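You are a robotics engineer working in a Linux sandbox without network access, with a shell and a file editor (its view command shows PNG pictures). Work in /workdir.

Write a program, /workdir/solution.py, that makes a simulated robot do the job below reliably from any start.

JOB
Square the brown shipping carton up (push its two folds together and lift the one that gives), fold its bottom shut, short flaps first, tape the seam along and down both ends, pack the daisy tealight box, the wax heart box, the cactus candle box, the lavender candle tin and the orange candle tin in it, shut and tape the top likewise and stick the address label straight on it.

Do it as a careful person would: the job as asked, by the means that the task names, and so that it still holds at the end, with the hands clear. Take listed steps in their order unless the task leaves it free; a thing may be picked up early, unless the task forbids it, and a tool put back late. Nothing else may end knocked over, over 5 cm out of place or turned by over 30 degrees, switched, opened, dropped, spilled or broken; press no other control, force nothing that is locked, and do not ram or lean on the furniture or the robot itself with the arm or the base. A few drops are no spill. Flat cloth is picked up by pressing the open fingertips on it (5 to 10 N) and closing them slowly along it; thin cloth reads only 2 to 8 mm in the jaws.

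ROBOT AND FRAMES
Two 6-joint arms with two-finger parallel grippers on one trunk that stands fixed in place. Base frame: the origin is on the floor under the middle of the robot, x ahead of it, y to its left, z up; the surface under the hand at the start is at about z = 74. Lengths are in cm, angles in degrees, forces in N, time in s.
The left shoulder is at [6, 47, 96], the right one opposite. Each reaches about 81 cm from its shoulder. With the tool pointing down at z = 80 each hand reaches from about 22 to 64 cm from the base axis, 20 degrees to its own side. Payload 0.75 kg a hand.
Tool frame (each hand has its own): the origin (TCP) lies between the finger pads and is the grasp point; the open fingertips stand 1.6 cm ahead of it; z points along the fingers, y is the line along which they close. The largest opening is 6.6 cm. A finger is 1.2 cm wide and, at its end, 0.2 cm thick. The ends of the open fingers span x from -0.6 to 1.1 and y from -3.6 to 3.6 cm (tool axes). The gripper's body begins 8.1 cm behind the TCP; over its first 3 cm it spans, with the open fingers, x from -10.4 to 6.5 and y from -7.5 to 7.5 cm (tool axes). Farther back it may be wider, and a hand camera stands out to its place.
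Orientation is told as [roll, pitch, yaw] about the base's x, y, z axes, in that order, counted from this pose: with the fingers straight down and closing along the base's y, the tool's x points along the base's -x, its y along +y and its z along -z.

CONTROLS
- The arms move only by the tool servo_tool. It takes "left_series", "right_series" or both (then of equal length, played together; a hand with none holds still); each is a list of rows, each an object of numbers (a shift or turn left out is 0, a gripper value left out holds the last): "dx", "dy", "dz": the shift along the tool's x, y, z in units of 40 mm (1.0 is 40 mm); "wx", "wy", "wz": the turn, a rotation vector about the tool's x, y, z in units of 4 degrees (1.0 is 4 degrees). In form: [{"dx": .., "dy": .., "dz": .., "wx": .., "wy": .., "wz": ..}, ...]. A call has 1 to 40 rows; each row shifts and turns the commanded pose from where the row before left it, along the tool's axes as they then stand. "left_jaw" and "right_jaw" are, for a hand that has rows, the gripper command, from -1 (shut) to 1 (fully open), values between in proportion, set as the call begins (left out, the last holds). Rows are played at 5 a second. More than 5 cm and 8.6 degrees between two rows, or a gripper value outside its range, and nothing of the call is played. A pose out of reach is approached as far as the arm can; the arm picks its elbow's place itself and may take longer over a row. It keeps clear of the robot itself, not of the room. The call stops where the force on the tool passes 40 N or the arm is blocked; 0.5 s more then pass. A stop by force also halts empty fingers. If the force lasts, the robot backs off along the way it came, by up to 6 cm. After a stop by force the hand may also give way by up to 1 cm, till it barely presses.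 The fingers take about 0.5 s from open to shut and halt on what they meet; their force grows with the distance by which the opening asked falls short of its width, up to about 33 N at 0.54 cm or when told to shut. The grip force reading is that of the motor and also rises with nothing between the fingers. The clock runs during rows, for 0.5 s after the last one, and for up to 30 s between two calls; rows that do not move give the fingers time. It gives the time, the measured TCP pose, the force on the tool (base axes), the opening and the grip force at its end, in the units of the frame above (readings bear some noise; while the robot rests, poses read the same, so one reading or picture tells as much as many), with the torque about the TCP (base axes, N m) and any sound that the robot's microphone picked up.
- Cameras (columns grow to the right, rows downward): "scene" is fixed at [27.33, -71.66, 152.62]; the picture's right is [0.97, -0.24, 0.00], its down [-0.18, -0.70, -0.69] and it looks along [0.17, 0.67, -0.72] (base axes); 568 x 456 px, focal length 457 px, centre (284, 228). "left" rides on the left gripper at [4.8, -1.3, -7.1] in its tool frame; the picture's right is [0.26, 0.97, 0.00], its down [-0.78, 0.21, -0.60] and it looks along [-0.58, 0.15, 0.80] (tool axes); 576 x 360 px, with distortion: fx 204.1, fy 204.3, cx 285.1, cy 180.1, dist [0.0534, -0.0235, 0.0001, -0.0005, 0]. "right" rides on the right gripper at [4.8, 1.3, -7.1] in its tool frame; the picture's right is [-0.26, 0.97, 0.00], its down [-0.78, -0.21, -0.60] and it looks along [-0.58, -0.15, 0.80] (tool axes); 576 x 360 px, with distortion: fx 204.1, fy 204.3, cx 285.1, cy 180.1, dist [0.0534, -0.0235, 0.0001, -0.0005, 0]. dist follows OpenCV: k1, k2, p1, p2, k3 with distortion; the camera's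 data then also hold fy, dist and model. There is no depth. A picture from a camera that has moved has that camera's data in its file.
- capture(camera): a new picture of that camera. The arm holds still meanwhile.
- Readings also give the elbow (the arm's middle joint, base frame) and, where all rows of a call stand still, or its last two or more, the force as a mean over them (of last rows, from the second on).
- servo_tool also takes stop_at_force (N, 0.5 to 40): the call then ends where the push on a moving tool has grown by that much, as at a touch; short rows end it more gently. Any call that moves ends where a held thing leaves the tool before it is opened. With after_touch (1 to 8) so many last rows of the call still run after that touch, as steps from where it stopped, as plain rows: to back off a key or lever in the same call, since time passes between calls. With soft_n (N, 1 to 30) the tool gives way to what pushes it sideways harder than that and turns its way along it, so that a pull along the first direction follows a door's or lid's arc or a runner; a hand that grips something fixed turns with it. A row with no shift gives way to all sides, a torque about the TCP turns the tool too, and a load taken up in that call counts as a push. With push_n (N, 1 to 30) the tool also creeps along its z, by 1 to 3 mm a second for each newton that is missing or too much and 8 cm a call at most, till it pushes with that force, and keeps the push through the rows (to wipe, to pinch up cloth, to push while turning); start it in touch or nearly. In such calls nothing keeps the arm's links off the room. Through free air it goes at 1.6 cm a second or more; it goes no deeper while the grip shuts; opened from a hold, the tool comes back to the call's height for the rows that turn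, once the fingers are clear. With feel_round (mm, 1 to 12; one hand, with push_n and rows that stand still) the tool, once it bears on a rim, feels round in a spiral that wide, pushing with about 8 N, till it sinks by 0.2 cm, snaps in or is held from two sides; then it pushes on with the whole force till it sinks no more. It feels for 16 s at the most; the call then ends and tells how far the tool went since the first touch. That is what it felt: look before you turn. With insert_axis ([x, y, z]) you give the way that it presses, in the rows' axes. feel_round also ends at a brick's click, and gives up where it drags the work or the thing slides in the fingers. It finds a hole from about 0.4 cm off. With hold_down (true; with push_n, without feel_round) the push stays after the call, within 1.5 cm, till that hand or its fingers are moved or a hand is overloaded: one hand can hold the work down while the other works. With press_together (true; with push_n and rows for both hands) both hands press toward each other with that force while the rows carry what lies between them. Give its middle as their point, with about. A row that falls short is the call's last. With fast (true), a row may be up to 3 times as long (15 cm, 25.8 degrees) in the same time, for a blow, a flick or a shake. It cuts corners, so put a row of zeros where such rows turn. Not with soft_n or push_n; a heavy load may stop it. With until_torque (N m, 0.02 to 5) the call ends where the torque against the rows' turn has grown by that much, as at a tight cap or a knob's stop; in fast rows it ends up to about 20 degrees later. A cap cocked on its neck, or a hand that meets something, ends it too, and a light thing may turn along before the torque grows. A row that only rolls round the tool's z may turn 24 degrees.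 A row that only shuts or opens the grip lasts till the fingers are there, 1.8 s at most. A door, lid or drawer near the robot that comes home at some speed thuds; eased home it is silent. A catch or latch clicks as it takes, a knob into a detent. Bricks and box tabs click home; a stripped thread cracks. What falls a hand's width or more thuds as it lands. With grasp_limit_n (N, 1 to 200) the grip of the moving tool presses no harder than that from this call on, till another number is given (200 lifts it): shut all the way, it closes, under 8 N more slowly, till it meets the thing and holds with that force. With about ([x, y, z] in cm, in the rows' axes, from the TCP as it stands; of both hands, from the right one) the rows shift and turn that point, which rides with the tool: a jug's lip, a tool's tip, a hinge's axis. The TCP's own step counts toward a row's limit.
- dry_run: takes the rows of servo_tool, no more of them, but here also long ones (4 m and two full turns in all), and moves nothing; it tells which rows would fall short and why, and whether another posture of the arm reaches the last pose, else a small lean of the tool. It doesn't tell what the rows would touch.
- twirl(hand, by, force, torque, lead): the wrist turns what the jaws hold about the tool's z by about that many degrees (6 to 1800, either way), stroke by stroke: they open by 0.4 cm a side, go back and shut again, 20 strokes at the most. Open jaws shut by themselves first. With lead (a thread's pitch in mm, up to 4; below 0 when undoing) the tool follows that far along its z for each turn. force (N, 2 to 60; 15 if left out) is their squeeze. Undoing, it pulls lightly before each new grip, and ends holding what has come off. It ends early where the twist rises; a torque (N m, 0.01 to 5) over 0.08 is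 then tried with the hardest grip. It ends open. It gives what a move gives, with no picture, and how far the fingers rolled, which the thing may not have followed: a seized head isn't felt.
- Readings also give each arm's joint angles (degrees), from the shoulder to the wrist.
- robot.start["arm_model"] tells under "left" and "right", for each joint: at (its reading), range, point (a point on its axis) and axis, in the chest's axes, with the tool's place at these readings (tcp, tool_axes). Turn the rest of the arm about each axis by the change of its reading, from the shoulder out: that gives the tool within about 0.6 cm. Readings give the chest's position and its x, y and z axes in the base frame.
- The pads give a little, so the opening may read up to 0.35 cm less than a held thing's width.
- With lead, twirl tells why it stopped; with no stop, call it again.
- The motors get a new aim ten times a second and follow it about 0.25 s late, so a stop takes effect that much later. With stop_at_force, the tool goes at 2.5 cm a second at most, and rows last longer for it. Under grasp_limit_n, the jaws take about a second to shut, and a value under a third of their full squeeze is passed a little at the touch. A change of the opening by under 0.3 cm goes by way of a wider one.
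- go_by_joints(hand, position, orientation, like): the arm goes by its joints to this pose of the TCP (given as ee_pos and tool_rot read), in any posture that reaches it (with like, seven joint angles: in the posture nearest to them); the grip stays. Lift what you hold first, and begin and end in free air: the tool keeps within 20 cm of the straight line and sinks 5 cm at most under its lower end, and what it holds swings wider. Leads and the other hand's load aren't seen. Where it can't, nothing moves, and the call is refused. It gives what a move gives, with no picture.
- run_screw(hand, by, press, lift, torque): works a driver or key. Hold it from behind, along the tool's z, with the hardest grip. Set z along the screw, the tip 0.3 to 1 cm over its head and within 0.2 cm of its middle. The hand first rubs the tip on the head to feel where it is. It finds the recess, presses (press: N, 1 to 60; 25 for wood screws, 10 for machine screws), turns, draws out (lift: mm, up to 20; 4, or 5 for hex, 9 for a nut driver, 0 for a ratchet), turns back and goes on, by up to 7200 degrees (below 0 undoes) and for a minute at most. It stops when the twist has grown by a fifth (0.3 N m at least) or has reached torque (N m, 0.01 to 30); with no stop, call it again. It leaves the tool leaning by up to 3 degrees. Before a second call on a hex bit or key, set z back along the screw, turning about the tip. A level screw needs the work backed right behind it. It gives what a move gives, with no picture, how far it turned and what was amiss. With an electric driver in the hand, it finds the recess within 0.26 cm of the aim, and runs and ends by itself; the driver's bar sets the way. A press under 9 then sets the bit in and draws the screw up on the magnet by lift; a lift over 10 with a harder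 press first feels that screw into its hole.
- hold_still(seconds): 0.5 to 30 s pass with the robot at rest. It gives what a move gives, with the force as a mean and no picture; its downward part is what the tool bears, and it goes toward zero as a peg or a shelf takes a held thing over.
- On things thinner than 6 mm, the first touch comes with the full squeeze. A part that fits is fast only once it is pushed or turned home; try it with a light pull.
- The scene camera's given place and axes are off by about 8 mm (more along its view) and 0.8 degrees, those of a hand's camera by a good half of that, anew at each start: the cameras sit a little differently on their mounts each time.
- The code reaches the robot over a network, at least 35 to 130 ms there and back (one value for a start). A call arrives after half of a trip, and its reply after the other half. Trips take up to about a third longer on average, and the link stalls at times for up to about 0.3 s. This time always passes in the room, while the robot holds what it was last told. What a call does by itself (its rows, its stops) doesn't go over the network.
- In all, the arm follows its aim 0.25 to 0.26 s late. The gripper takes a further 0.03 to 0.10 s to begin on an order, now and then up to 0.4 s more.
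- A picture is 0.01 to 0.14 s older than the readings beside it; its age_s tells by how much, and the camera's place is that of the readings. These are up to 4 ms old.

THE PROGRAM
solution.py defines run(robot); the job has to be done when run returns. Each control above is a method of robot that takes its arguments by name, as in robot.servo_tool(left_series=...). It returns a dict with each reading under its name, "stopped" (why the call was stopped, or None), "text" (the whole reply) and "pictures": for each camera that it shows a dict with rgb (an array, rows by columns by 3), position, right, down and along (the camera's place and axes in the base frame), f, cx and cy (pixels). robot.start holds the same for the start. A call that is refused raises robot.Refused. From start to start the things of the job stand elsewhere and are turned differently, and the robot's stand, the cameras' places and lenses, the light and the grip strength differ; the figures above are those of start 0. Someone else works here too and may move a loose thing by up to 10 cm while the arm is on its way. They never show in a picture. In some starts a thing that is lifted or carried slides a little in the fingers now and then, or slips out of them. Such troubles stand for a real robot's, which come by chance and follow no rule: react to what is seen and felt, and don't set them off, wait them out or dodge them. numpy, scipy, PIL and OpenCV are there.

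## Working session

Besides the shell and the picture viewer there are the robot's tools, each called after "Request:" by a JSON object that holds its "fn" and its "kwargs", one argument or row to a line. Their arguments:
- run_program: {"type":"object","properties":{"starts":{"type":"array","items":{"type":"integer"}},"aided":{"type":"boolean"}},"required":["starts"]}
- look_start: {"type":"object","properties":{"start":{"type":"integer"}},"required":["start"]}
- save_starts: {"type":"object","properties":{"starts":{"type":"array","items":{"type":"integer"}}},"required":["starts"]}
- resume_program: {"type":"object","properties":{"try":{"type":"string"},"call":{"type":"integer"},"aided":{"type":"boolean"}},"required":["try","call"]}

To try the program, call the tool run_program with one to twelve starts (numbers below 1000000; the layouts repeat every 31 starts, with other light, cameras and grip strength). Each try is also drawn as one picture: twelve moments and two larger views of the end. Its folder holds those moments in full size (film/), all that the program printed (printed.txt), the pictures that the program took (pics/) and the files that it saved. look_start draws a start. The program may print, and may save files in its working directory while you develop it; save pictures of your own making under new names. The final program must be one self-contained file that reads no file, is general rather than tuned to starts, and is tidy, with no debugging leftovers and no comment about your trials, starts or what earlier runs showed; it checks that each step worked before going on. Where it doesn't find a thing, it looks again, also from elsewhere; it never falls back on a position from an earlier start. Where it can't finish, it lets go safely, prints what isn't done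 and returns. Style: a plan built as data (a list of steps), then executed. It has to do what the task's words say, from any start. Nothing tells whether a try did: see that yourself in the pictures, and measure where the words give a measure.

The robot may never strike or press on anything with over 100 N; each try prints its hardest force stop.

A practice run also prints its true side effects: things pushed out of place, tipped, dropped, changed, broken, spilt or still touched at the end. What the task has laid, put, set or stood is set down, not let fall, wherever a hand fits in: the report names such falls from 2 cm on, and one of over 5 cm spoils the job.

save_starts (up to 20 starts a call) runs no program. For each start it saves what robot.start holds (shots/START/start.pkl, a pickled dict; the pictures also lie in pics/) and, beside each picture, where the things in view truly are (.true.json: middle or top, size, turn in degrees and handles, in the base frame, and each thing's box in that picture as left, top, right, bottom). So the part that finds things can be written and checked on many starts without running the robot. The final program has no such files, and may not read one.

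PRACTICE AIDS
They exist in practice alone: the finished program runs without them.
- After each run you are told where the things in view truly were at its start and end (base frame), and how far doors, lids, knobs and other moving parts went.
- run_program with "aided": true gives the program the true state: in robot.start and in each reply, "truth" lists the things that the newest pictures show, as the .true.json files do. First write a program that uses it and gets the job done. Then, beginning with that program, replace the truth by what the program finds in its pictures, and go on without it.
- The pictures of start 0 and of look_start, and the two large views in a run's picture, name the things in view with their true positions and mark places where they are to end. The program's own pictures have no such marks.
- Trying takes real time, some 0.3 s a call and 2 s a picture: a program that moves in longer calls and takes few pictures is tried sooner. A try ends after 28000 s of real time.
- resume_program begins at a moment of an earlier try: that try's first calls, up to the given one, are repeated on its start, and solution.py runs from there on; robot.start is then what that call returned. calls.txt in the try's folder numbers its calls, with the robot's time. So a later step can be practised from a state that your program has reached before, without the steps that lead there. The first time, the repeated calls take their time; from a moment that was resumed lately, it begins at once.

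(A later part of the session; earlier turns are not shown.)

Request:
{"fn": "run_program", "kwargs": {
  "starts": [37,38,41,36,44,45,46,47],
  "aided": true
}}

```text
start 37: the program ran to its end; ended at 1288 s after 668 calls; force stops 0; side effects: none; picture: runs/079_start37/film.png
truly, at the start (base frame, cm): brown shipping carton middle [40.8, -13.6, 74.2], turned -86.0 degrees; daisy tealight box middle [46.2, 21.8, 75.2], turned -91.0 degrees; brown shipping carton inside top [36.3, -13.9, 82.8], turned -86.0 degrees; wax heart box middle [34.6, 19.2, 75.3], turned 26.0 degrees; cactus candle box middle [34.1, 8.0, 76.0], turned -143.0 degrees; lavender candle tin middle [48.3, 7.9, 75.9], turned -92.0 degrees; orange candle tin middle [56.1, 24.3, 75.9], turned 119.0 degrees; address label middle [57.7, 12.3, 81.5], turned -94.0 degrees; brown shipping carton left bottom flap middle [31.6, -10.7, 74.9], turned to 0.0 degrees (shut 90.0, open 0.0); brown shipping carton left wall middle [40.6, -10.1, 74.9], turned to 2.0 degrees (shut 90.0, open 0.0); brown shipping carton front bottom flap middle [31.4, -14.2, 74.2], turned to 0.0 degrees (shut 90.0, open 0.0); brown shipping carton left top flap middle [49.5, -9.5, 74.9], turned to 0.0 degrees (shut 90.0, open 0.0); brown shipping carton front top flap middle [50.2, -12.9, 74.2], turned to 0.0 degrees (shut 90.0, open 0.0); brown shipping carton back bottom flap middle [32.6, -31.2, 75.2], turned to 0.0 degrees (shut 90.0, open 0.0); brown shipping carton back wall middle [41.9, -30.5, 75.2], turned to 178.0 degrees (shut 90.0, open 0.0); label feeder middle [60.3, 12.1, 77.7], turned -94.0 degrees
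truly, at the end (base frame, cm): brown shipping carton middle [47.2, -11.5, 79.2], turned -51.0 degrees; address label middle [36.9, -18.7, 84.5], turned -141.0 degrees; brown shipping carton left top flap middle [35.6, -10.9, 83.9], turned to 90.0 degrees (shut 90.0, open 0.0); brown shipping carton front top flap middle [43.9, -14.3, 84.3], turned to 90.2 degrees (shut 90.0, open 0.0); brown shipping carton left wall middle [32.8, -7.5, 79.2], turned to 89.7 degrees (shut 90.0, open 0.0); brown shipping carton back top flap middle [37.1, -19.8, 84.3], turned to 90.3 degrees (shut 90.0, open 0.0); brown shipping carton right top flap middle [45.4, -23.1, 83.9], turned to 90.0 degrees (shut 90.0, open 0.0); brown shipping carton back wall middle [33.8, -22.5, 79.2], turned to 90.3 degrees (shut 90.0, open 0.0); label feeder middle [60.3, 12.1, 77.7], turned -94.0 degrees; red tape gun middle [45.3, -53.7, 76.9], turned 8.0 degrees; brown shipping carton right wall middle [48.2, -26.5, 79.2], turned to 89.7 degrees (shut 90.0, open 0.0); carton leaflet middle [71.7, -18.8, 87.3], turned -91.0 degrees
truly, parts that move: brown shipping carton left bottom flap turns from 90 (shut) to 0 (open) degrees: 0 at the start, 0 to 153.3 on the way, 89.8 at the end; brown shipping carton left wall turns from 90 (shut) to 0 (open) degrees: 2 at the start, 2 to 135 on the way, 89.7 at the end; brown shipping carton front bottom flap turns from 90 (shut) to 0 (open) degrees: 0 at the start, -0.8 to 90.5 on the way, 90.1 at the end; brown shipping carton left top flap turns from 90 (shut) to 0 (open) degrees: 0 at the start, 0 to 141.6 on the way, 90 at the end; brown shipping carton front top flap turns from 90 (shut) to 0 (open) degrees: 0 at the start, -82.6 to 90.3 on the way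, 90.2 at the end; brown shipping carton back bottom flap turns from 90 (shut) to 0 (open) degrees: 0 at the start, -1.5 to 90.4 on the way, 90 at the end; brown shipping carton back wall turns from 90 (shut) to 0 (open) degrees: 178 at the start, 45 to 178 on the way, 90.3 at the end; brown shipping carton back top flap turns from 90 (shut) to 0 (open) degrees: 0 at the start, -89.1 to 90.3 on the way, 90.3 at the end

start 38: the program ran to its end; ended at 704 s after 329 calls; force stops 1, the hardest at 55 N; side effects: none; picture: runs/079_start38/film.png
truly, at the start (base frame, cm): brown shipping carton middle [45.7, -11.8, 74.2], turned -80.0 degrees; daisy tealight box middle [44.6, 24.4, 75.2], turned 152.0 degrees; brown shipping carton inside top [41.3, -12.7, 82.8], turned -80.0 degrees; wax heart box middle [60.4, 26.6, 75.3], turned 18.0 degrees; cactus candle box middle [34.3, 10.5, 76.0], turned 175.0 degrees; lavender candle tin middle [46.0, 8.7, 75.9], turned -10.0 degrees; orange candle tin middle [32.1, 21.5, 75.9], turned -123.0 degrees; address label middle [59.7, 12.9, 81.5], turned -77.0 degrees; brown shipping carton left bottom flap middle [36.2, -10.0, 74.9], turned to 0.0 degrees (shut 90.0, open 0.0); brown shipping carton front bottom flap middle [36.5, -13.5, 74.2], turned to 0.0 degrees (shut 90.0, open 0.0); brown shipping carton left wall middle [45.1, -8.4, 74.9], turned to 2.0 degrees (shut 90.0, open 0.0); brown shipping carton left top flap middle [53.9, -6.8, 74.9], turned to 0.0 degrees (shut 90.0, open 0.0); brown shipping carton front top flap middle [54.9, -10.2, 74.2], turned to 0.0 degrees (shut 90.0, open 0.0); brown shipping carton back bottom flap middle [39.6, -30.3, 75.2], turned to 0.0 degrees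 (shut 90.0, open 0.0); brown shipping carton back wall middle [48.8, -28.6, 75.2], turned to 178.0 degrees (shut 90.0, open 0.0); brown shipping carton right bottom flap middle [40.6, -33.6, 74.5], turned to -0.0 degrees (shut 90.0, open 0.0)
truly, at the end (base frame, cm): brown shipping carton middle [48.0, -16.0, 79.2], turned -101.0 degrees; daisy tealight box middle [44.6, 24.4, 75.2], turned 152.0 degrees; brown shipping carton inside top [39.4, -14.3, 74.8], turned -101.0 degrees; wax heart box middle [60.4, 26.6, 75.3], turned 18.0 degrees; cactus candle box middle [40.5, 18.6, 76.0], turned -124.0 degrees; lavender candle tin middle [46.0, 8.7, 75.9], turned -10.0 degrees; orange candle tin middle [32.1, 21.5, 75.9], turned -123.0 degrees; address label middle [59.7, 12.9, 81.5], turned -77.0 degrees; label feeder middle [62.2, 13.5, 77.7], turned -77.0 degrees; brown shipping carton left top flap middle [41.8, -2.6, 88.2], turned to -0.6 degrees (shut 90.0, open 0.0); brown shipping carton right top flap middle [37.0, -26.6, 88.2], turned to -1.3 degrees (shut 90.0, open 0.0); brown shipping carton left wall middle [41.8, -2.6, 79.2], turned to 88.0 degrees (shut 90.0, open 0.0); brown shipping carton back top flap middle [30.7, -13.1, 88.6], turned to -1.5 degrees (shut 90.0, open 0.0); brown shipping carton front top flap middle [48.1, -16.0, 88.6], turned to -1.5 degrees (shut 90.0, open 0.0); brown shipping carton right wall middle [37.0, -26.5, 79.2], turned to 88.0 degrees (shut 90.0, open 0.0); brown shipping carton left bottom flap middle [41.1, -6.9, 74.6], turned to 89.8 degrees (shut 90.0, open 0.0)
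truly, parts that move: brown shipping carton left bottom flap turns from 90 (shut) to 0 (open) degrees: 0 at the start, 0 to 150.1 on the way, 89.8 at the end; brown shipping carton front bottom flap turns from 90 (shut) to 0 (open) degrees: 0 at the start, 0 to 90.3 on the way, 90.1 at the end; brown shipping carton left wall turns from 90 (shut) to 0 (open) degrees: 2 at the start, 2 to 135 on the way, 88 at the end; brown shipping carton left top flap turns from 90 (shut) to 0 (open) degrees: 0 at the start, -2.7 to 0 on the way, -0.6 at the end; brown shipping carton front top flap turns from 90 (shut) to 0 (open) degrees: 0 at the start, -7.4 to 7.9 on the way, -1.5 at the end; brown shipping carton back bottom flap turns from 90 (shut) to 0 (open) degrees: 0 at the start, 0 to 90.3 on the way, 90 at the end; brown shipping carton back wall turns from 90 (shut) to 0 (open) degrees: 178 at the start, 45 to 178 on the way, 92 at the end; brown shipping carton right bottom flap turns from 90 (shut) to 0 (open) degrees: -0 at the start, -0 to 149.8 on the way, 89.8 at the end

start 41: the program ran to its end; ended at 650 s after 303 calls; force stops 0; side effects: none; picture: runs/079_start41/film.png
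truly, at the start (base frame, cm): brown shipping carton middle [49.8, -3.5, 74.2], turned -90.0 degrees; daisy tealight box middle [45.3, 27.0, 75.2], turned -87.0 degrees; brown shipping carton inside top [45.3, -3.5, 82.8], turned -90.0 degrees; wax heart box middle [37.3, 30.6, 75.3], turned -7.0 degrees; cactus candle box middle [32.7, 14.9, 76.0], turned -177.0 degrees; lavender candle tin middle [47.9, 13.5, 75.9], turned 88.0 degrees; orange candle tin middle [59.6, 30.8, 75.9], turned 119.0 degrees; address label middle [60.8, 18.0, 81.5], turned -90.0 degrees; label feeder middle [63.4, 18.0, 77.7], turned -90.0 degrees; brown shipping carton left bottom flap middle [40.8, 0.0, 74.9], turned to 0.0 degrees (shut 90.0, open 0.0); brown shipping carton front bottom flap middle [40.4, -3.5, 74.2], turned to 0.0 degrees (shut 90.0, open 0.0); brown shipping carton back bottom flap middle [40.4, -20.5, 75.2], turned to 0.0 degrees (shut 90.0, open 0.0); brown shipping carton left wall middle [49.8, 0.0, 74.9], turned to 2.0 degrees (shut 90.0, open 0.0); brown shipping carton right bottom flap middle [40.8, -24.0, 74.5], turned to -0.0 degrees (shut 90.0, open 0.0); brown shipping carton back wall middle [49.8, -20.5, 75.2], turned to 178.0 degrees (shut 90.0, open 0.0); brown shipping carton right wall middle [49.8, -24.0, 74.5], turned to 2.0 degrees (shut 90.0, open 0.0)
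truly, at the end (base frame, cm): brown shipping carton middle [40.0, -20.9, 74.2], turned -76.0 degrees; daisy tealight box middle [45.3, 27.0, 75.2], turned -87.0 degrees; brown shipping carton inside top [35.7, -22.0, 82.8], turned -76.0 degrees; wax heart box middle [37.3, 30.6, 75.3], turned -7.0 degrees; cactus candle box middle [32.7, 14.9, 76.0], turned -177.0 degrees; lavender candle tin middle [41.8, 16.3, 75.9], turned 88.0 degrees; orange candle tin middle [59.6, 30.8, 75.9], turned 119.0 degrees; address label middle [60.8, 18.0, 81.5], turned -90.0 degrees; brown shipping carton back wall middle [40.2, -21.5, 91.5], turned to 92.3 degrees (shut 90.0, open 0.0); brown shipping carton back bottom flap middle [35.3, -22.8, 87.2], turned to 90.2 degrees (shut 90.0, open 0.0); brown shipping carton left wall middle [37.1, -9.4, 82.9], turned to 87.7 degrees (shut 90.0, open 0.0); brown shipping carton left bottom flap middle [33.6, -14.7, 82.7], turned to 90.0 degrees (shut 90.0, open 0.0); brown shipping carton right bottom flap middle [37.5, -30.0, 83.0], turned to 90.0 degrees (shut 90.0, open 0.0); brown shipping carton back top flap middle [49.3, -19.2, 91.5], turned to -0.1 degrees (shut 90.0, open 0.0); brown shipping carton left top flap middle [45.8, -7.2, 82.9], turned to 0.0 degrees (shut 90.0, open 0.0); brown shipping carton front bottom flap middle [35.1, -22.1, 78.5], turned to 90.2 degrees (shut 90.0, open 0.0)
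truly, parts that move: brown shipping carton left bottom flap turns from 90 (shut) to 0 (open) degrees: 0 at the start, 0 to 151.3 on the way, 90 at the end; brown shipping carton front bottom flap turns from 90 (shut) to 0 (open) degrees: 0 at the start, 0 to 90.4 on the way, 90.2 at the end; brown shipping carton back bottom flap turns from 90 (shut) to 0 (open) degrees: 0 at the start, 0 to 90.3 on the way, 90.2 at the end; brown shipping carton left wall turns from 90 (shut) to 0 (open) degrees: 2 at the start, 2 to 135 on the way, 87.7 at the end; brown shipping carton right bottom flap turns from 90 (shut) to 0 (open) degrees: -0 at the start, -0 to 151.7 on the way, 90 at the end; brown shipping carton back wall turns from 90 (shut) to 0 (open) degrees: 178 at the start, 45 to 178 on the way, 92.3 at the end; brown shipping carton right wall turns from 90 (shut) to 0 (open) degrees: 2 at the start, 2 to 135 on the way, 87.7 at the end; brown shipping carton left top flap turns from 90 (shut) to 0 (open) degrees: 0 at the start, 0 to 0 on the way, 0 at the end

start 36: the program ran to its end; ended at 1412 s after 671 calls; force stops 0; side effects: none; picture: runs/079_start36/film.png
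truly, at the start (base frame, cm): daisy tealight box middle [51.1, 17.7, 75.2], turned 110.0 degrees; brown shipping carton inside top [44.7, -11.0, 82.8], turned -95.0 degrees; wax heart box middle [39.2, 19.6, 75.3], turned 85.0 degrees; cactus candle box middle [40.7, 11.1, 76.0], turned 176.0 degrees; lavender candle tin middle [32.8, -4.4, 75.9], turned -4.0 degrees; orange candle tin middle [68.5, 21.3, 75.9], turned 46.0 degrees; address label middle [62.6, 7.4, 81.5], turned -72.0 degrees; brown shipping carton front bottom flap middle [39.8, -10.6, 74.2], turned to 0.0 degrees (shut 90.0, open 0.0); brown shipping carton left bottom flap middle [40.5, -7.1, 74.9], turned to 0.0 degrees (shut 90.0, open 0.0); brown shipping carton back bottom flap middle [38.1, -27.5, 75.2], turned to 0.0 degrees (shut 90.0, open 0.0); brown shipping carton right bottom flap middle [38.2, -31.0, 74.5], turned to -0.0 degrees (shut 90.0, open 0.0); brown shipping carton left wall middle [49.4, -8.0, 74.9], turned to 2.0 degrees (shut 90.0, open 0.0); brown shipping carton back wall middle [47.5, -28.4, 75.2], turned to 178.0 degrees (shut 90.0, open 0.0); brown shipping carton right wall middle [47.1, -31.9, 74.5], turned to 2.0 degrees (shut 90.0, open 0.0); brown shipping carton left top flap middle [58.4, -8.8, 74.9], turned to 0.0 degrees (shut 90.0, open 0.0); brown shipping carton front top flap middle [58.4, -12.4, 74.2], turned to 0.0 degrees (shut 90.0, open 0.0)
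truly, at the end (base frame, cm): brown shipping carton middle [47.0, -11.3, 79.2], turned -50.0 degrees; address label middle [36.5, -18.6, 84.5], turned -140.0 degrees; brown shipping carton back top flap middle [37.0, -19.8, 84.3], turned to 90.1 degrees (shut 90.0, open 0.0); brown shipping carton right top flap middle [45.4, -22.9, 83.9], turned to 89.9 degrees (shut 90.0, open 0.0); brown shipping carton back wall middle [33.7, -22.5, 79.2], turned to 90.1 degrees (shut 90.0, open 0.0); brown shipping carton front top flap middle [43.7, -14.1, 84.3], turned to 90.2 degrees (shut 90.0, open 0.0); brown shipping carton left top flap middle [35.3, -10.9, 83.9], turned to 89.9 degrees (shut 90.0, open 0.0); brown shipping carton right wall middle [48.2, -26.3, 79.2], turned to 89.9 degrees (shut 90.0, open 0.0); brown shipping carton left wall middle [32.5, -7.6, 79.2], turned to 89.9 degrees (shut 90.0, open 0.0)
truly, parts that move: brown shipping carton front bottom flap turns from 90 (shut) to 0 (open) degrees: 0 at the start, 0 to 90.5 on the way, 90.1 at the end; brown shipping carton left bottom flap turns from 90 (shut) to 0 (open) degrees: 0 at the start, 0 to 149.9 on the way, 89.8 at the end; brown shipping carton back bottom flap turns from 90 (shut) to 0 (open) degrees: 0 at the start, 0 to 90.6 on the way, 90 at the end; brown shipping carton right bottom flap turns from 90 (shut) to 0 (open) degrees: -0 at the start, -0 to 156.2 on the way, 89.8 at the end; brown shipping carton left wall turns from 90 (shut) to 0 (open) degrees: 2 at the start, 2 to 134.7 on the way, 89.9 at the end; brown shipping carton back wall turns from 90 (shut) to 0 (open) degrees: 178 at the start, 45.3 to 178 on the way, 90.1 at the end; brown shipping carton right wall turns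 from 90 (shut) to 0 (open) degrees: 2 at the start, 2 to 134.7 on the way, 89.9 at the end; brown shipping carton left top flap turns from 90 (shut) to 0 (open) degrees: 0 at the start, 0 to 141.4 on the way, 89.9 at the end

start 44: the program ran to its end; ended at 1357 s after 672 calls; force stops 0; side effects: none; picture: runs/079_start44/film.png
truly, at the start (base frame, cm): brown shipping carton middle [49.4, -13.3, 74.2], turned -97.0 degrees; daisy tealight box middle [48.8, 23.9, 75.2], turned 166.0 degrees; brown shipping carton inside top [45.0, -12.7, 82.8], turned -97.0 degrees; wax heart box middle [30.3, 23.1, 75.3], turned -76.0 degrees; cactus candle box middle [40.4, 5.3, 76.0], turned 30.0 degrees; lavender candle tin middle [41.5, 14.6, 75.9], turned -127.0 degrees; orange candle tin middle [61.2, 24.4, 75.9], turned -178.0 degrees; address label middle [55.6, 11.6, 81.5], turned -120.0 degrees; brown shipping carton front bottom flap middle [40.1, -12.1, 74.2], turned to 0.0 degrees (shut 90.0, open 0.0); brown shipping carton left bottom flap middle [41.0, -8.7, 74.9], turned to 0.0 degrees (shut 90.0, open 0.0); brown shipping carton back bottom flap middle [37.9, -29.0, 75.2], turned to 0.0 degrees (shut 90.0, open 0.0); brown shipping carton left wall middle [49.9, -9.8, 74.9], turned to 2.0 degrees (shut 90.0, open 0.0); brown shipping carton right bottom flap middle [37.9, -32.5, 74.5], turned to -0.0 degrees (shut 90.0, open 0.0); brown shipping carton back wall middle [47.2, -30.2, 75.2], turned to 178.0 degrees (shut 90.0, open 0.0); brown shipping carton right wall middle [46.8, -33.7, 74.5], turned to 2.0 degrees (shut 90.0, open 0.0); label feeder middle [57.8, 10.3, 77.7], turned -120.0 degrees
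truly, at the end (base frame, cm): brown shipping carton middle [47.2, -11.3, 79.2], turned -50.0 degrees; address label middle [36.9, -18.9, 84.5], turned -141.0 degrees; brown shipping carton back top flap middle [37.2, -19.7, 84.3], turned to 90.2 degrees (shut 90.0, open 0.0); brown shipping carton left top flap middle [35.6, -10.8, 83.9], turned to 89.9 degrees (shut 90.0, open 0.0); brown shipping carton back wall middle [33.9, -22.4, 79.2], turned to 90.4 degrees (shut 90.0, open 0.0); brown shipping carton front top flap middle [43.9, -14.1, 84.3], turned to 90.2 degrees (shut 90.0, open 0.0); brown shipping carton right top flap middle [45.6, -23.0, 83.9], turned to 89.9 degrees (shut 90.0, open 0.0); brown shipping carton left wall middle [32.8, -7.5, 79.2], turned to 89.6 degrees (shut 90.0, open 0.0); brown shipping carton right wall middle [48.3, -26.3, 79.2], turned to 89.6 degrees (shut 90.0, open 0.0)
truly, parts that move: brown shipping carton front bottom flap turns from 90 (shut) to 0 (open) degrees: 0 at the start, 0 to 90.4 on the way, 90 at the end; brown shipping carton left bottom flap turns from 90 (shut) to 0 (open) degrees: 0 at the start, 0 to 151.4 on the way, 89.7 at the end; brown shipping carton back bottom flap turns from 90 (shut) to 0 (open) degrees: 0 at the start, 0 to 90.4 on the way, 90 at the end; brown shipping carton left wall turns from 90 (shut) to 0 (open) degrees: 2 at the start, 2 to 135 on the way, 89.6 at the end; brown shipping carton right bottom flap turns from 90 (shut) to 0 (open) degrees: -0 at the start, -0 to 154.6 on the way, 89.8 at the end; brown shipping carton back wall turns from 90 (shut) to 0 (open) degrees: 178 at the start, 45 to 178 on the way, 90.4 at the end; brown shipping carton right wall turns from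 90 (shut) to 0 (open) degrees: 2 at the start, 2 to 135 on the way, 89.6 at the end; brown shipping carton left top flap turns from 90 (shut) to 0 (open) degrees: 0 at the start, 0 to 141.6 on the way, 89.9 at the end

start 45: the program ran to its end; ended at 671 s after 312 calls; force stops 0; side effects: none; picture: runs/079_start45/film.png
truly, at the start (base frame, cm): daisy tealight box middle [45.5, 15.8, 75.2], turned -99.0 degrees; brown shipping carton inside top [45.3, -13.5, 82.8], turned -90.0 degrees; wax heart box middle [35.3, 12.9, 75.3], turned -177.0 degrees; cactus candle box middle [36.2, 2.5, 76.0], turned 97.0 degrees; lavender candle tin middle [46.1, 6.7, 75.9], turned 81.0 degrees; orange candle tin middle [55.8, 20.7, 75.9], turned 57.0 degrees; address label middle [60.8, 8.0, 81.5], turned -90.0 degrees; brown shipping carton left bottom flap middle [40.8, -10.0, 74.9], turned to 0.0 degrees (shut 90.0, open 0.0); brown shipping carton front bottom flap middle [40.4, -13.5, 74.2], turned to 0.0 degrees (shut 90.0, open 0.0); brown shipping carton left wall middle [49.8, -10.0, 74.9], turned to 2.0 degrees (shut 90.0, open 0.0); brown shipping carton back bottom flap middle [40.4, -30.5, 75.2], turned to 0.0 degrees (shut 90.0, open 0.0); brown shipping carton right bottom flap middle [40.8, -34.0, 74.5], turned to -0.0 degrees (shut 90.0, open 0.0); brown shipping carton back wall middle [49.8, -30.5, 75.2], turned to 178.0 degrees (shut 90.0, open 0.0); brown shipping carton left top flap middle [58.8, -10.0, 74.9], turned to 0.0 degrees (shut 90.0, open 0.0); brown shipping carton front top flap middle [59.2, -13.5, 74.2], turned to 0.0 degrees (shut 90.0, open 0.0); brown shipping carton right wall middle [49.8, -34.0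, 74.5], turned to 2.0 degrees (shut 90.0, open 0.0)
truly, at the end (base frame, cm): brown shipping carton middle [46.7, -23.3, 79.2], turned -102.0 degrees; daisy tealight box middle [45.5, 15.8, 75.2], turned -99.0 degrees; brown shipping carton inside top [38.2, -21.5, 74.8], turned -102.0 degrees; wax heart box middle [35.3, 12.9, 75.3], turned -177.0 degrees; cactus candle box middle [34.8, 21.9, 76.0], turned 120.0 degrees; lavender candle tin middle [45.6, 7.6, 75.9], turned 83.0 degrees; orange candle tin middle [55.8, 20.7, 75.9], turned 57.0 degrees; address label middle [60.8, 8.0, 81.5], turned -90.0 degrees; brown shipping carton front top flap middle [45.5, -23.0, 88.5], turned to 15.9 degrees (shut 90.0, open 0.0); brown shipping carton left top flap middle [41.1, -7.2, 87.3], turned to -37.7 degrees (shut 90.0, open 0.0); brown shipping carton back top flap middle [29.5, -20.2, 88.6], turned to -1.3 degrees (shut 90.0, open 0.0); brown shipping carton right top flap middle [35.5, -34.6, 88.1], turned to -12.2 degrees (shut 90.0, open 0.0); brown shipping carton left wall middle [40.6, -9.8, 79.2], turned to 88.1 degrees (shut 90.0, open 0.0); brown shipping carton back wall middle [29.6, -20.3, 79.2], turned to 91.9 degrees (shut 90.0, open 0.0); brown shipping carton right wall middle [35.7, -33.7, 79.2], turned to 88.1 degrees (shut 90.0, open 0.0); brown shipping carton front bottom flap middle [42.5, -22.4, 74.2], turned to 90.1 degrees (shut 90.0, open 0.0)
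truly, parts that move: brown shipping carton left bottom flap turns from 90 (shut) to 0 (open) degrees: 0 at the start, 0 to 150.7 on the way, 89.9 at the end; brown shipping carton front bottom flap turns from 90 (shut) to 0 (open) degrees: 0 at the start, -0.1 to 90.4 on the way, 90.1 at the end; brown shipping carton left wall turns from 90 (shut) to 0 (open) degrees: 2 at the start, 2 to 135 on the way, 88.1 at the end; brown shipping carton back bottom flap turns from 90 (shut) to 0 (open) degrees: 0 at the start, -0.5 to 90.4 on the way, 90.1 at the end; brown shipping carton right bottom flap turns from 90 (shut) to 0 (open) degrees: -0 at the start, -0 to 155.6 on the way, 89.9 at the end; brown shipping carton back wall turns from 90 (shut) to 0 (open) degrees: 178 at the start, 45 to 178 on the way, 91.9 at the end; brown shipping carton left top flap turns from 90 (shut) to 0 (open) degrees: 0 at the start, -69.3 to 0 on the way, -37.7 at the end; brown shipping carton front top flap turns from 90 (shut) to 0 (open) degrees: 0 at the start, -0.9 to 35.1 on the way, 15.9 at the end

start 46: the program ran to its end; ended at 707 s after 322 calls; force stops 0; side effects: none; picture: runs/079_start46/film.png
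truly, at the start (base frame, cm): brown shipping carton middle [44.8, -8.5, 74.2], turned -90.0 degrees; daisy tealight box middle [40.3, 22.0, 75.2], turned -87.0 degrees; brown shipping carton inside top [40.3, -8.5, 82.8], turned -90.0 degrees; wax heart box middle [60.1, 25.5, 75.3], turned 102.0 degrees; cactus candle box middle [29.1, 11.9, 76.0], turned 106.0 degrees; lavender candle tin middle [46.3, 12.2, 75.9], turned 54.0 degrees; orange candle tin middle [48.9, 26.7, 75.9], turned 84.0 degrees; address label middle [55.8, 13.0, 81.5], turned -90.0 degrees; brown shipping carton left bottom flap middle [35.8, -5.0, 74.9], turned to 0.0 degrees (shut 90.0, open 0.0); brown shipping carton front bottom flap middle [35.4, -8.5, 74.2], turned to 0.0 degrees (shut 90.0, open 0.0); brown shipping carton left wall middle [44.8, -5.0, 74.9], turned to 2.0 degrees (shut 90.0, open 0.0); brown shipping carton back bottom flap middle [35.4, -25.5, 75.2], turned to 0.0 degrees (shut 90.0, open 0.0); brown shipping carton back wall middle [44.8, -25.5, 75.2], turned to 178.0 degrees (shut 90.0, open 0.0); brown shipping carton left top flap middle [53.8, -5.0, 74.9], turned to 0.0 degrees (shut 90.0, open 0.0); brown shipping carton front top flap middle [54.2, -8.5, 74.2], turned to 0.0 degrees (shut 90.0, open 0.0); brown shipping carton back top flap middle [54.2, -25.5, 75.2], turned to 0.0 degrees (shut 90.0, open 0.0)
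truly, at the end (base frame, cm): brown shipping carton middle [43.0, -6.8, 79.2], turned -14.0 degrees; daisy tealight box middle [40.3, 22.0, 75.2], turned -87.0 degrees; wax heart box middle [60.1, 25.5, 75.3], turned 102.0 degrees; cactus candle box middle [29.1, 11.9, 76.0], turned 106.0 degrees; lavender candle tin middle [30.8, 21.6, 75.9], turned 10.0 degrees; orange candle tin middle [48.9, 26.7, 75.9], turned 84.0 degrees; address label middle [55.8, 13.0, 81.5], turned -90.0 degrees; brown shipping carton front top flap middle [43.0, -6.7, 88.6], turned to -0.5 degrees (shut 90.0, open 0.0); label feeder middle [58.4, 13.0, 77.7], turned -90.0 degrees; brown shipping carton left top flap middle [29.2, -12.2, 88.2], turned to 1.2 degrees (shut 90.0, open 0.0); brown shipping carton right top flap middle [52.6, -18.2, 88.2], turned to 1.3 degrees (shut 90.0, open 0.0); brown shipping carton left wall middle [29.1, -12.2, 79.2], turned to 89.4 degrees (shut 90.0, open 0.0); brown shipping carton right wall middle [52.7, -18.3, 79.2], turned to 89.4 degrees (shut 90.0, open 0.0); brown shipping carton left bottom flap middle [33.3, -13.2, 74.6], turned to 89.8 degrees (shut 90.0, open 0.0); brown shipping carton right bottom flap middle [48.5, -17.2, 74.6], turned to 89.8 degrees (shut 90.0, open 0.0); brown shipping carton back top flap middle [38.8, -23.7, 88.6], turned to -0.4 degrees (shut 90.0, open 0.0)
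truly, parts that move: brown shipping carton left bottom flap turns from 90 (shut) to 0 (open) degrees: 0 at the start, 0 to 150.2 on the way, 89.8 at the end; brown shipping carton front bottom flap turns from 90 (shut) to 0 (open) degrees: 0 at the start, -1.5 to 90.4 on the way, 90.1 at the end; brown shipping carton left wall turns from 90 (shut) to 0 (open) degrees: 2 at the start, 2 to 135 on the way, 89.4 at the end; brown shipping carton back bottom flap turns from 90 (shut) to 0 (open) degrees: 0 at the start, -1.5 to 90.4 on the way, 90 at the end; brown shipping carton back wall turns from 90 (shut) to 0 (open) degrees: 178 at the start, 45 to 178 on the way, 90.6 at the end; brown shipping carton left top flap turns from 90 (shut) to 0 (open) degrees: 0 at the start, 0 to 3.1 on the way, 1.2 at the end; brown shipping carton front top flap turns from 90 (shut) to 0 (open) degrees: 0 at the start, -0.6 to 9 on the way, -0.5 at the end; brown shipping carton back top flap turns from 90 (shut) to 0 (open) degrees: 0 at the start, -5.1 to 16.8 on the way, -0.4 at the end

start 47: the program ran to its end; ended at 1352 s after 643 calls; force stops 0; side effects: none; picture: runs/079_start47/film.png
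truly, at the start (base frame, cm): brown shipping carton middle [43.1, -10.6, 74.2], turned -102.0 degrees; daisy tealight box middle [43.9, 22.5, 75.2], turned -90.0 degrees; brown shipping carton inside top [38.8, -9.7, 82.8], turned -102.0 degrees; wax heart box middle [33.4, 26.7, 75.3], turned 156.0 degrees; cactus candle box middle [30.9, 10.1, 76.0], turned 18.0 degrees; lavender candle tin middle [41.1, 10.5, 75.9], turned -111.0 degrees; orange candle tin middle [56.0, 25.2, 75.9], turned -103.0 degrees; address label middle [59.6, 12.0, 81.5], turned -98.0 degrees; brown shipping carton left bottom flap middle [35.1, -5.3, 74.9], turned to 0.0 degrees (shut 90.0, open 0.0); brown shipping carton front bottom flap middle [33.9, -8.7, 74.2], turned to 0.0 degrees (shut 90.0, open 0.0); brown shipping carton left wall middle [43.9, -7.2, 74.9], turned to 2.0 degrees (shut 90.0, open 0.0); label feeder middle [62.2, 11.6, 77.7], turned -98.0 degrees; brown shipping carton back bottom flap middle [30.4, -25.3, 75.2], turned to 0.0 degrees (shut 90.0, open 0.0); brown shipping carton right bottom flap middle [30.1, -28.8, 74.5], turned to -0.0 degrees (shut 90.0, open 0.0); brown shipping carton back wall middle [39.6, -27.2, 75.2], turned to 178.0 degrees (shut 90.0, open 0.0); brown shipping carton left top flap middle [52.7, -9.0, 74.9], turned to 0.0 degrees (shut 90.0, open 0.0)
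truly, at the end (base frame, cm): brown shipping carton middle [46.6, -11.6, 79.2], turned -50.0 degrees; address label middle [36.1, -19.1, 84.5], turned -140.0 degrees; brown shipping carton back top flap middle [36.6, -19.9, 84.3], turned to 90.3 degrees (shut 90.0, open 0.0); brown shipping carton left top flap middle [34.9, -11.1, 83.9], turned to 90.0 degrees (shut 90.0, open 0.0); brown shipping carton back wall middle [33.2, -22.7, 79.2], turned to 90.1 degrees (shut 90.0, open 0.0); brown shipping carton left wall middle [32.1, -7.8, 79.2], turned to 89.9 degrees (shut 90.0, open 0.0); brown shipping carton front top flap middle [43.3, -14.3, 84.3], turned to 90.2 degrees (shut 90.0, open 0.0); brown shipping carton right top flap middle [44.9, -23.2, 83.9], turned to 90.0 degrees (shut 90.0, open 0.0); brown shipping carton right wall middle [47.7, -26.5, 79.2], turned to 89.9 degrees (shut 90.0, open 0.0)
truly, parts that move: brown shipping carton left bottom flap turns from 90 (shut) to 0 (open) degrees: 0 at the start, 0 to 150.8 on the way, 89.8 at the end; brown shipping carton front bottom flap turns from 90 (shut) to 0 (open) degrees: 0 at the start, -1.5 to 90.4 on the way, 90 at the end; brown shipping carton left wall turns from 90 (shut) to 0 (open) degrees: 2 at the start, 2 to 135 on the way, 89.9 at the end; brown shipping carton back bottom flap turns from 90 (shut) to 0 (open) degrees: 0 at the start, -1.5 to 90.4 on the way, 90 at the end; brown shipping carton right bottom flap turns from 90 (shut) to 0 (open) degrees: -0 at the start, -0.1 to 150.5 on the way, 89.8 at the end; brown shipping carton back wall turns from 90 (shut) to 0 (open) degrees: 178 at the start, 45 to 178 on the way, 90.1 at the end; brown shipping carton left top flap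 turns from 90 (shut) to 0 (open) degrees: 0 at the start, 0 to 141.3 on the way, 90 at the end; brown shipping carton right wall turns from 90 (shut) to 0 (open) degrees: 2 at the start, 2 to 135 on the way, 89.9 at the end
```

```bash
cd /workdir; dev/tr
```

```text
#### runs/079_start36
  [302 t=677.4 step 14:] #324 !!TROUBLE the wax heart box has been moved pack/pick_up/confirm d=[0.1 -0.3 -0] dyaw=0 tilt 90 lW 89 B:90,?,90,90 T:1,?,-46,-52
FINISHED
wall 1204 cpu 82
#### runs/079_start37
  [510 t=1012.6 step 21:]  TEXT 550 ['heard: snap, rip, snap, rip']
  [595 t=1194.3 step 26:] #610 !!TROUBLE the label does not lie straight on the top press_label d=[-0.4 -0.3 -0] dyaw=0 tilt 90 lW 90 rW 90 B:?,?,?,? T:90,90,90,90
  [595 t=1194.3 step 26:] #634 !!TROUBLE the label does not lie straight on the top press_label d=[-0.4 -0.4 -0] dyaw=0 tilt 90 lW 90 rW 90 B:?,?,?,? T:90,90,90,90
  [595 t=1194.3 step 26:] #658 !!TROUBLE the label does not lie straight on the top press_label d=[-0.3 -0.3 -0] dyaw=0 tilt 90 lW 90 rW 90 B:?,?,?,? T:90,90,90,90
FAILED press the address label on
wall 1126 cpu 78
#### runs/079_start38
  [251 t=539.1 step 12:] #258 !!TROUBLE a move ended early: stopped in row 17 (right hand) open_wide/push/stroke/play d=[-2.9 2.4 -0] dyaw=-44 tilt 90 lW 88 rW 88 B:90,90,90,90 T:-3,-10,-7,-3
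  [251 t=539.1 step 12:] #285 !!TROUBLE the left arm does not reach [52.2 -12.5 89.7] (joints [47 67 26 30 38 -9]) open_wide/push/stroke/joints_for d=[0 -0.3 -0] dyaw=-1 tilt 90 lW 88 rW 88 B:90,90,90,90 T:-1,-1,-2,-1
  [251 t=539.1 step 12:] #286 !!TROUBLE the left arm does not reach [48.3 -11.4 91.3] (joints [45 66 24 43 55 1]) part_hands/together/stroke/joints_for d=[0 -0.3 -0] dyaw=-1 tilt 90 lW 88 rW 88 B:90,90,90,90 T:-1,-1,-2,-1
  [251 t=539.1 step 12:] #310 !!TROUBLE the left arm does not reach [52.5 -12.5 89.5] (joints [46 67 28 44 37 3]) open_wide/push/stroke/joints_for d=[-0 -0.3 -0] dyaw=0 tilt 90 lW 88 rW 88 B:90,90,90,90 T:-1,-1,-2,-2
  [251 t=539.1 step 12:] #311 !!TROUBLE the left arm does not reach [48.4 -11.4 91.4] (joints [45 67 21 44 57 2]) part_hands/together/stroke/joints_for d=[-0 -0.3 -0] dyaw=0 tilt 90 lW 88 rW 88 B:90,90,90,90 T:-1,-1,-2,-2
FAILED open the top wide
wall 636 cpu 79
#### runs/079_start41
  [192 t=441.3 step 11:] #216 !!TROUBLE the carton is not to be seen turn_upright/bring_to/carry/confirm_carton d=[0.1 -5.3 -5] dyaw=0 tilt 0 lW 88 rW 88 B:90,90,90,? T:0,0,1,?
  [192 t=441.3 step 11:] #249 !!TROUBLE the carton is not to be seen turn_upright/bring_to/carry/confirm_carton d=[0.2 -5.3 -5] dyaw=0 tilt 0 lW 88 rW 88 B:90,90,90,? T:0,0,1,?
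  [192 t=441.3 step 11:] #280 !!TROUBLE the carton is not to be seen turn_upright/bring_to/carry/confirm_carton d=[0.2 -5.3 -5] dyaw=0 tilt 0 lW 88 rW 88 B:90,90,90,? T:0,0,1,?
FAILED turn the carton upright
wall 552 cpu 50
#### runs/079_start44
  [256 t=584.9 step 13:] #281 !!TROUBLE the hand has missed the daisy tealight box pack/pick_up d=[-0.1 -0.3 -0] dyaw=-1 tilt 90 lW 88 B:90,?,90,90 T:0,?,?,-50
FINISHED
wall 1184 cpu 82
#### runs/079_start45
  [219 t=494.8 step 12:] #246 !!TROUBLE the carton is not to be seen in the shape that it should have open_wide/bring_to/survey_carton d=[-5.7 7.2 -0] dyaw=-49 tilt 90 lW 88 B:90,?,?,90 T:-38,-12,-1,-1
  [219 t=494.8 step 12:] #262 !!TROUBLE the carton is not to be seen in the shape that it should have take_stock/survey_carton d=[-5.7 7.2 -0] dyaw=-49 tilt 90 lW 88 B:90,?,?,90 T:-38,-12,-1,-1
  [219 t=494.8 step 12:] #268 !!TROUBLE the carton is not to be seen open_wide/approach/confirm_carton d=[-5.8 7.1 -0] dyaw=-49 tilt 90 lW 88 rW 88 B:90,90,90,90 T:-38,-12,4,-1
  [219 t=494.8 step 12:] #287 !!TROUBLE the carton is not to be seen in the shape that it should have take_stock/survey_carton d=[-6 6.9 -0] dyaw=-47 tilt 90 lW 88 rW 88 B:90,?,?,? T:-38,-12,-1,-1
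  [219 t=494.8 step 12:] #293 !!TROUBLE the carton is not to be seen open_wide/approach/confirm_carton d=[-8.6 7.3 -0] dyaw=-53 tilt 90 lW 88 rW 88 B:90,90,90,90 T:-38,-12,28,-1
  [219 t=494.8 step 12:] #312 !!TROUBLE the carton is not to be seen in the shape that it should have take_stock/survey_carton d=[-9.3 7.4 -0] dyaw=-53 tilt 90 lW 88 rW 88 B:?,?,90,? T:-38,-12,16,-1
FAILED open the top wide
wall 617 cpu 81
#### runs/079_start46
  [237 t=524.0 step 12:] #260 !!TROUBLE the right arm does not reach [58 -18.8 81.4] (joints [15 83 11 53 119 19]) open_wide/bring_to/carry/travel/joints_for d=[0.2 0.4 -0] dyaw=0 tilt 90 lW 89 rW 89 B:90,?,?,? T:0,1,2,2
  [237 t=524.0 step 12:] #280 !!TROUBLE the carton is not to be seen open_wide/approach/confirm_carton d=[0.9 0.2 -0] dyaw=-2 tilt 90 lW 89 B:90,?,90,? T:0,1,0,16
  [237 t=524.0 step 12:] #299 !!TROUBLE the carton is not to be seen in the shape that it should have take_stock/survey_carton d=[-0 -2.6 -0] dyaw=-2 tilt 90 lW 89 rW 89 B:90,?,?,? T:0,1,0,6
  [237 t=524.0 step 12:] #305 !!TROUBLE the carton is not to be seen open_wide/approach/confirm_carton d=[0.5 -1.8 0.1] dyaw=-5 tilt 90 lW 89 B:90,?,90,? T:3,1,0,-5
FAILED open the top wide
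wall 659 cpu 91
#### runs/079_start47
  [337 t=752.0 step 15:] #347 !!TROUBLE the hand has missed the cactus candle box pack/pick_up d=[0.2 -0.1 -0] dyaw=-1 tilt 90 lW 89 B:90,?,90,90 T:0,?,?,-51
  [545 t=1141.8 step 21:]  TEXT 579 ['heard: rip, snap, rip']
FINISHED
wall 1200 cpu 83
```

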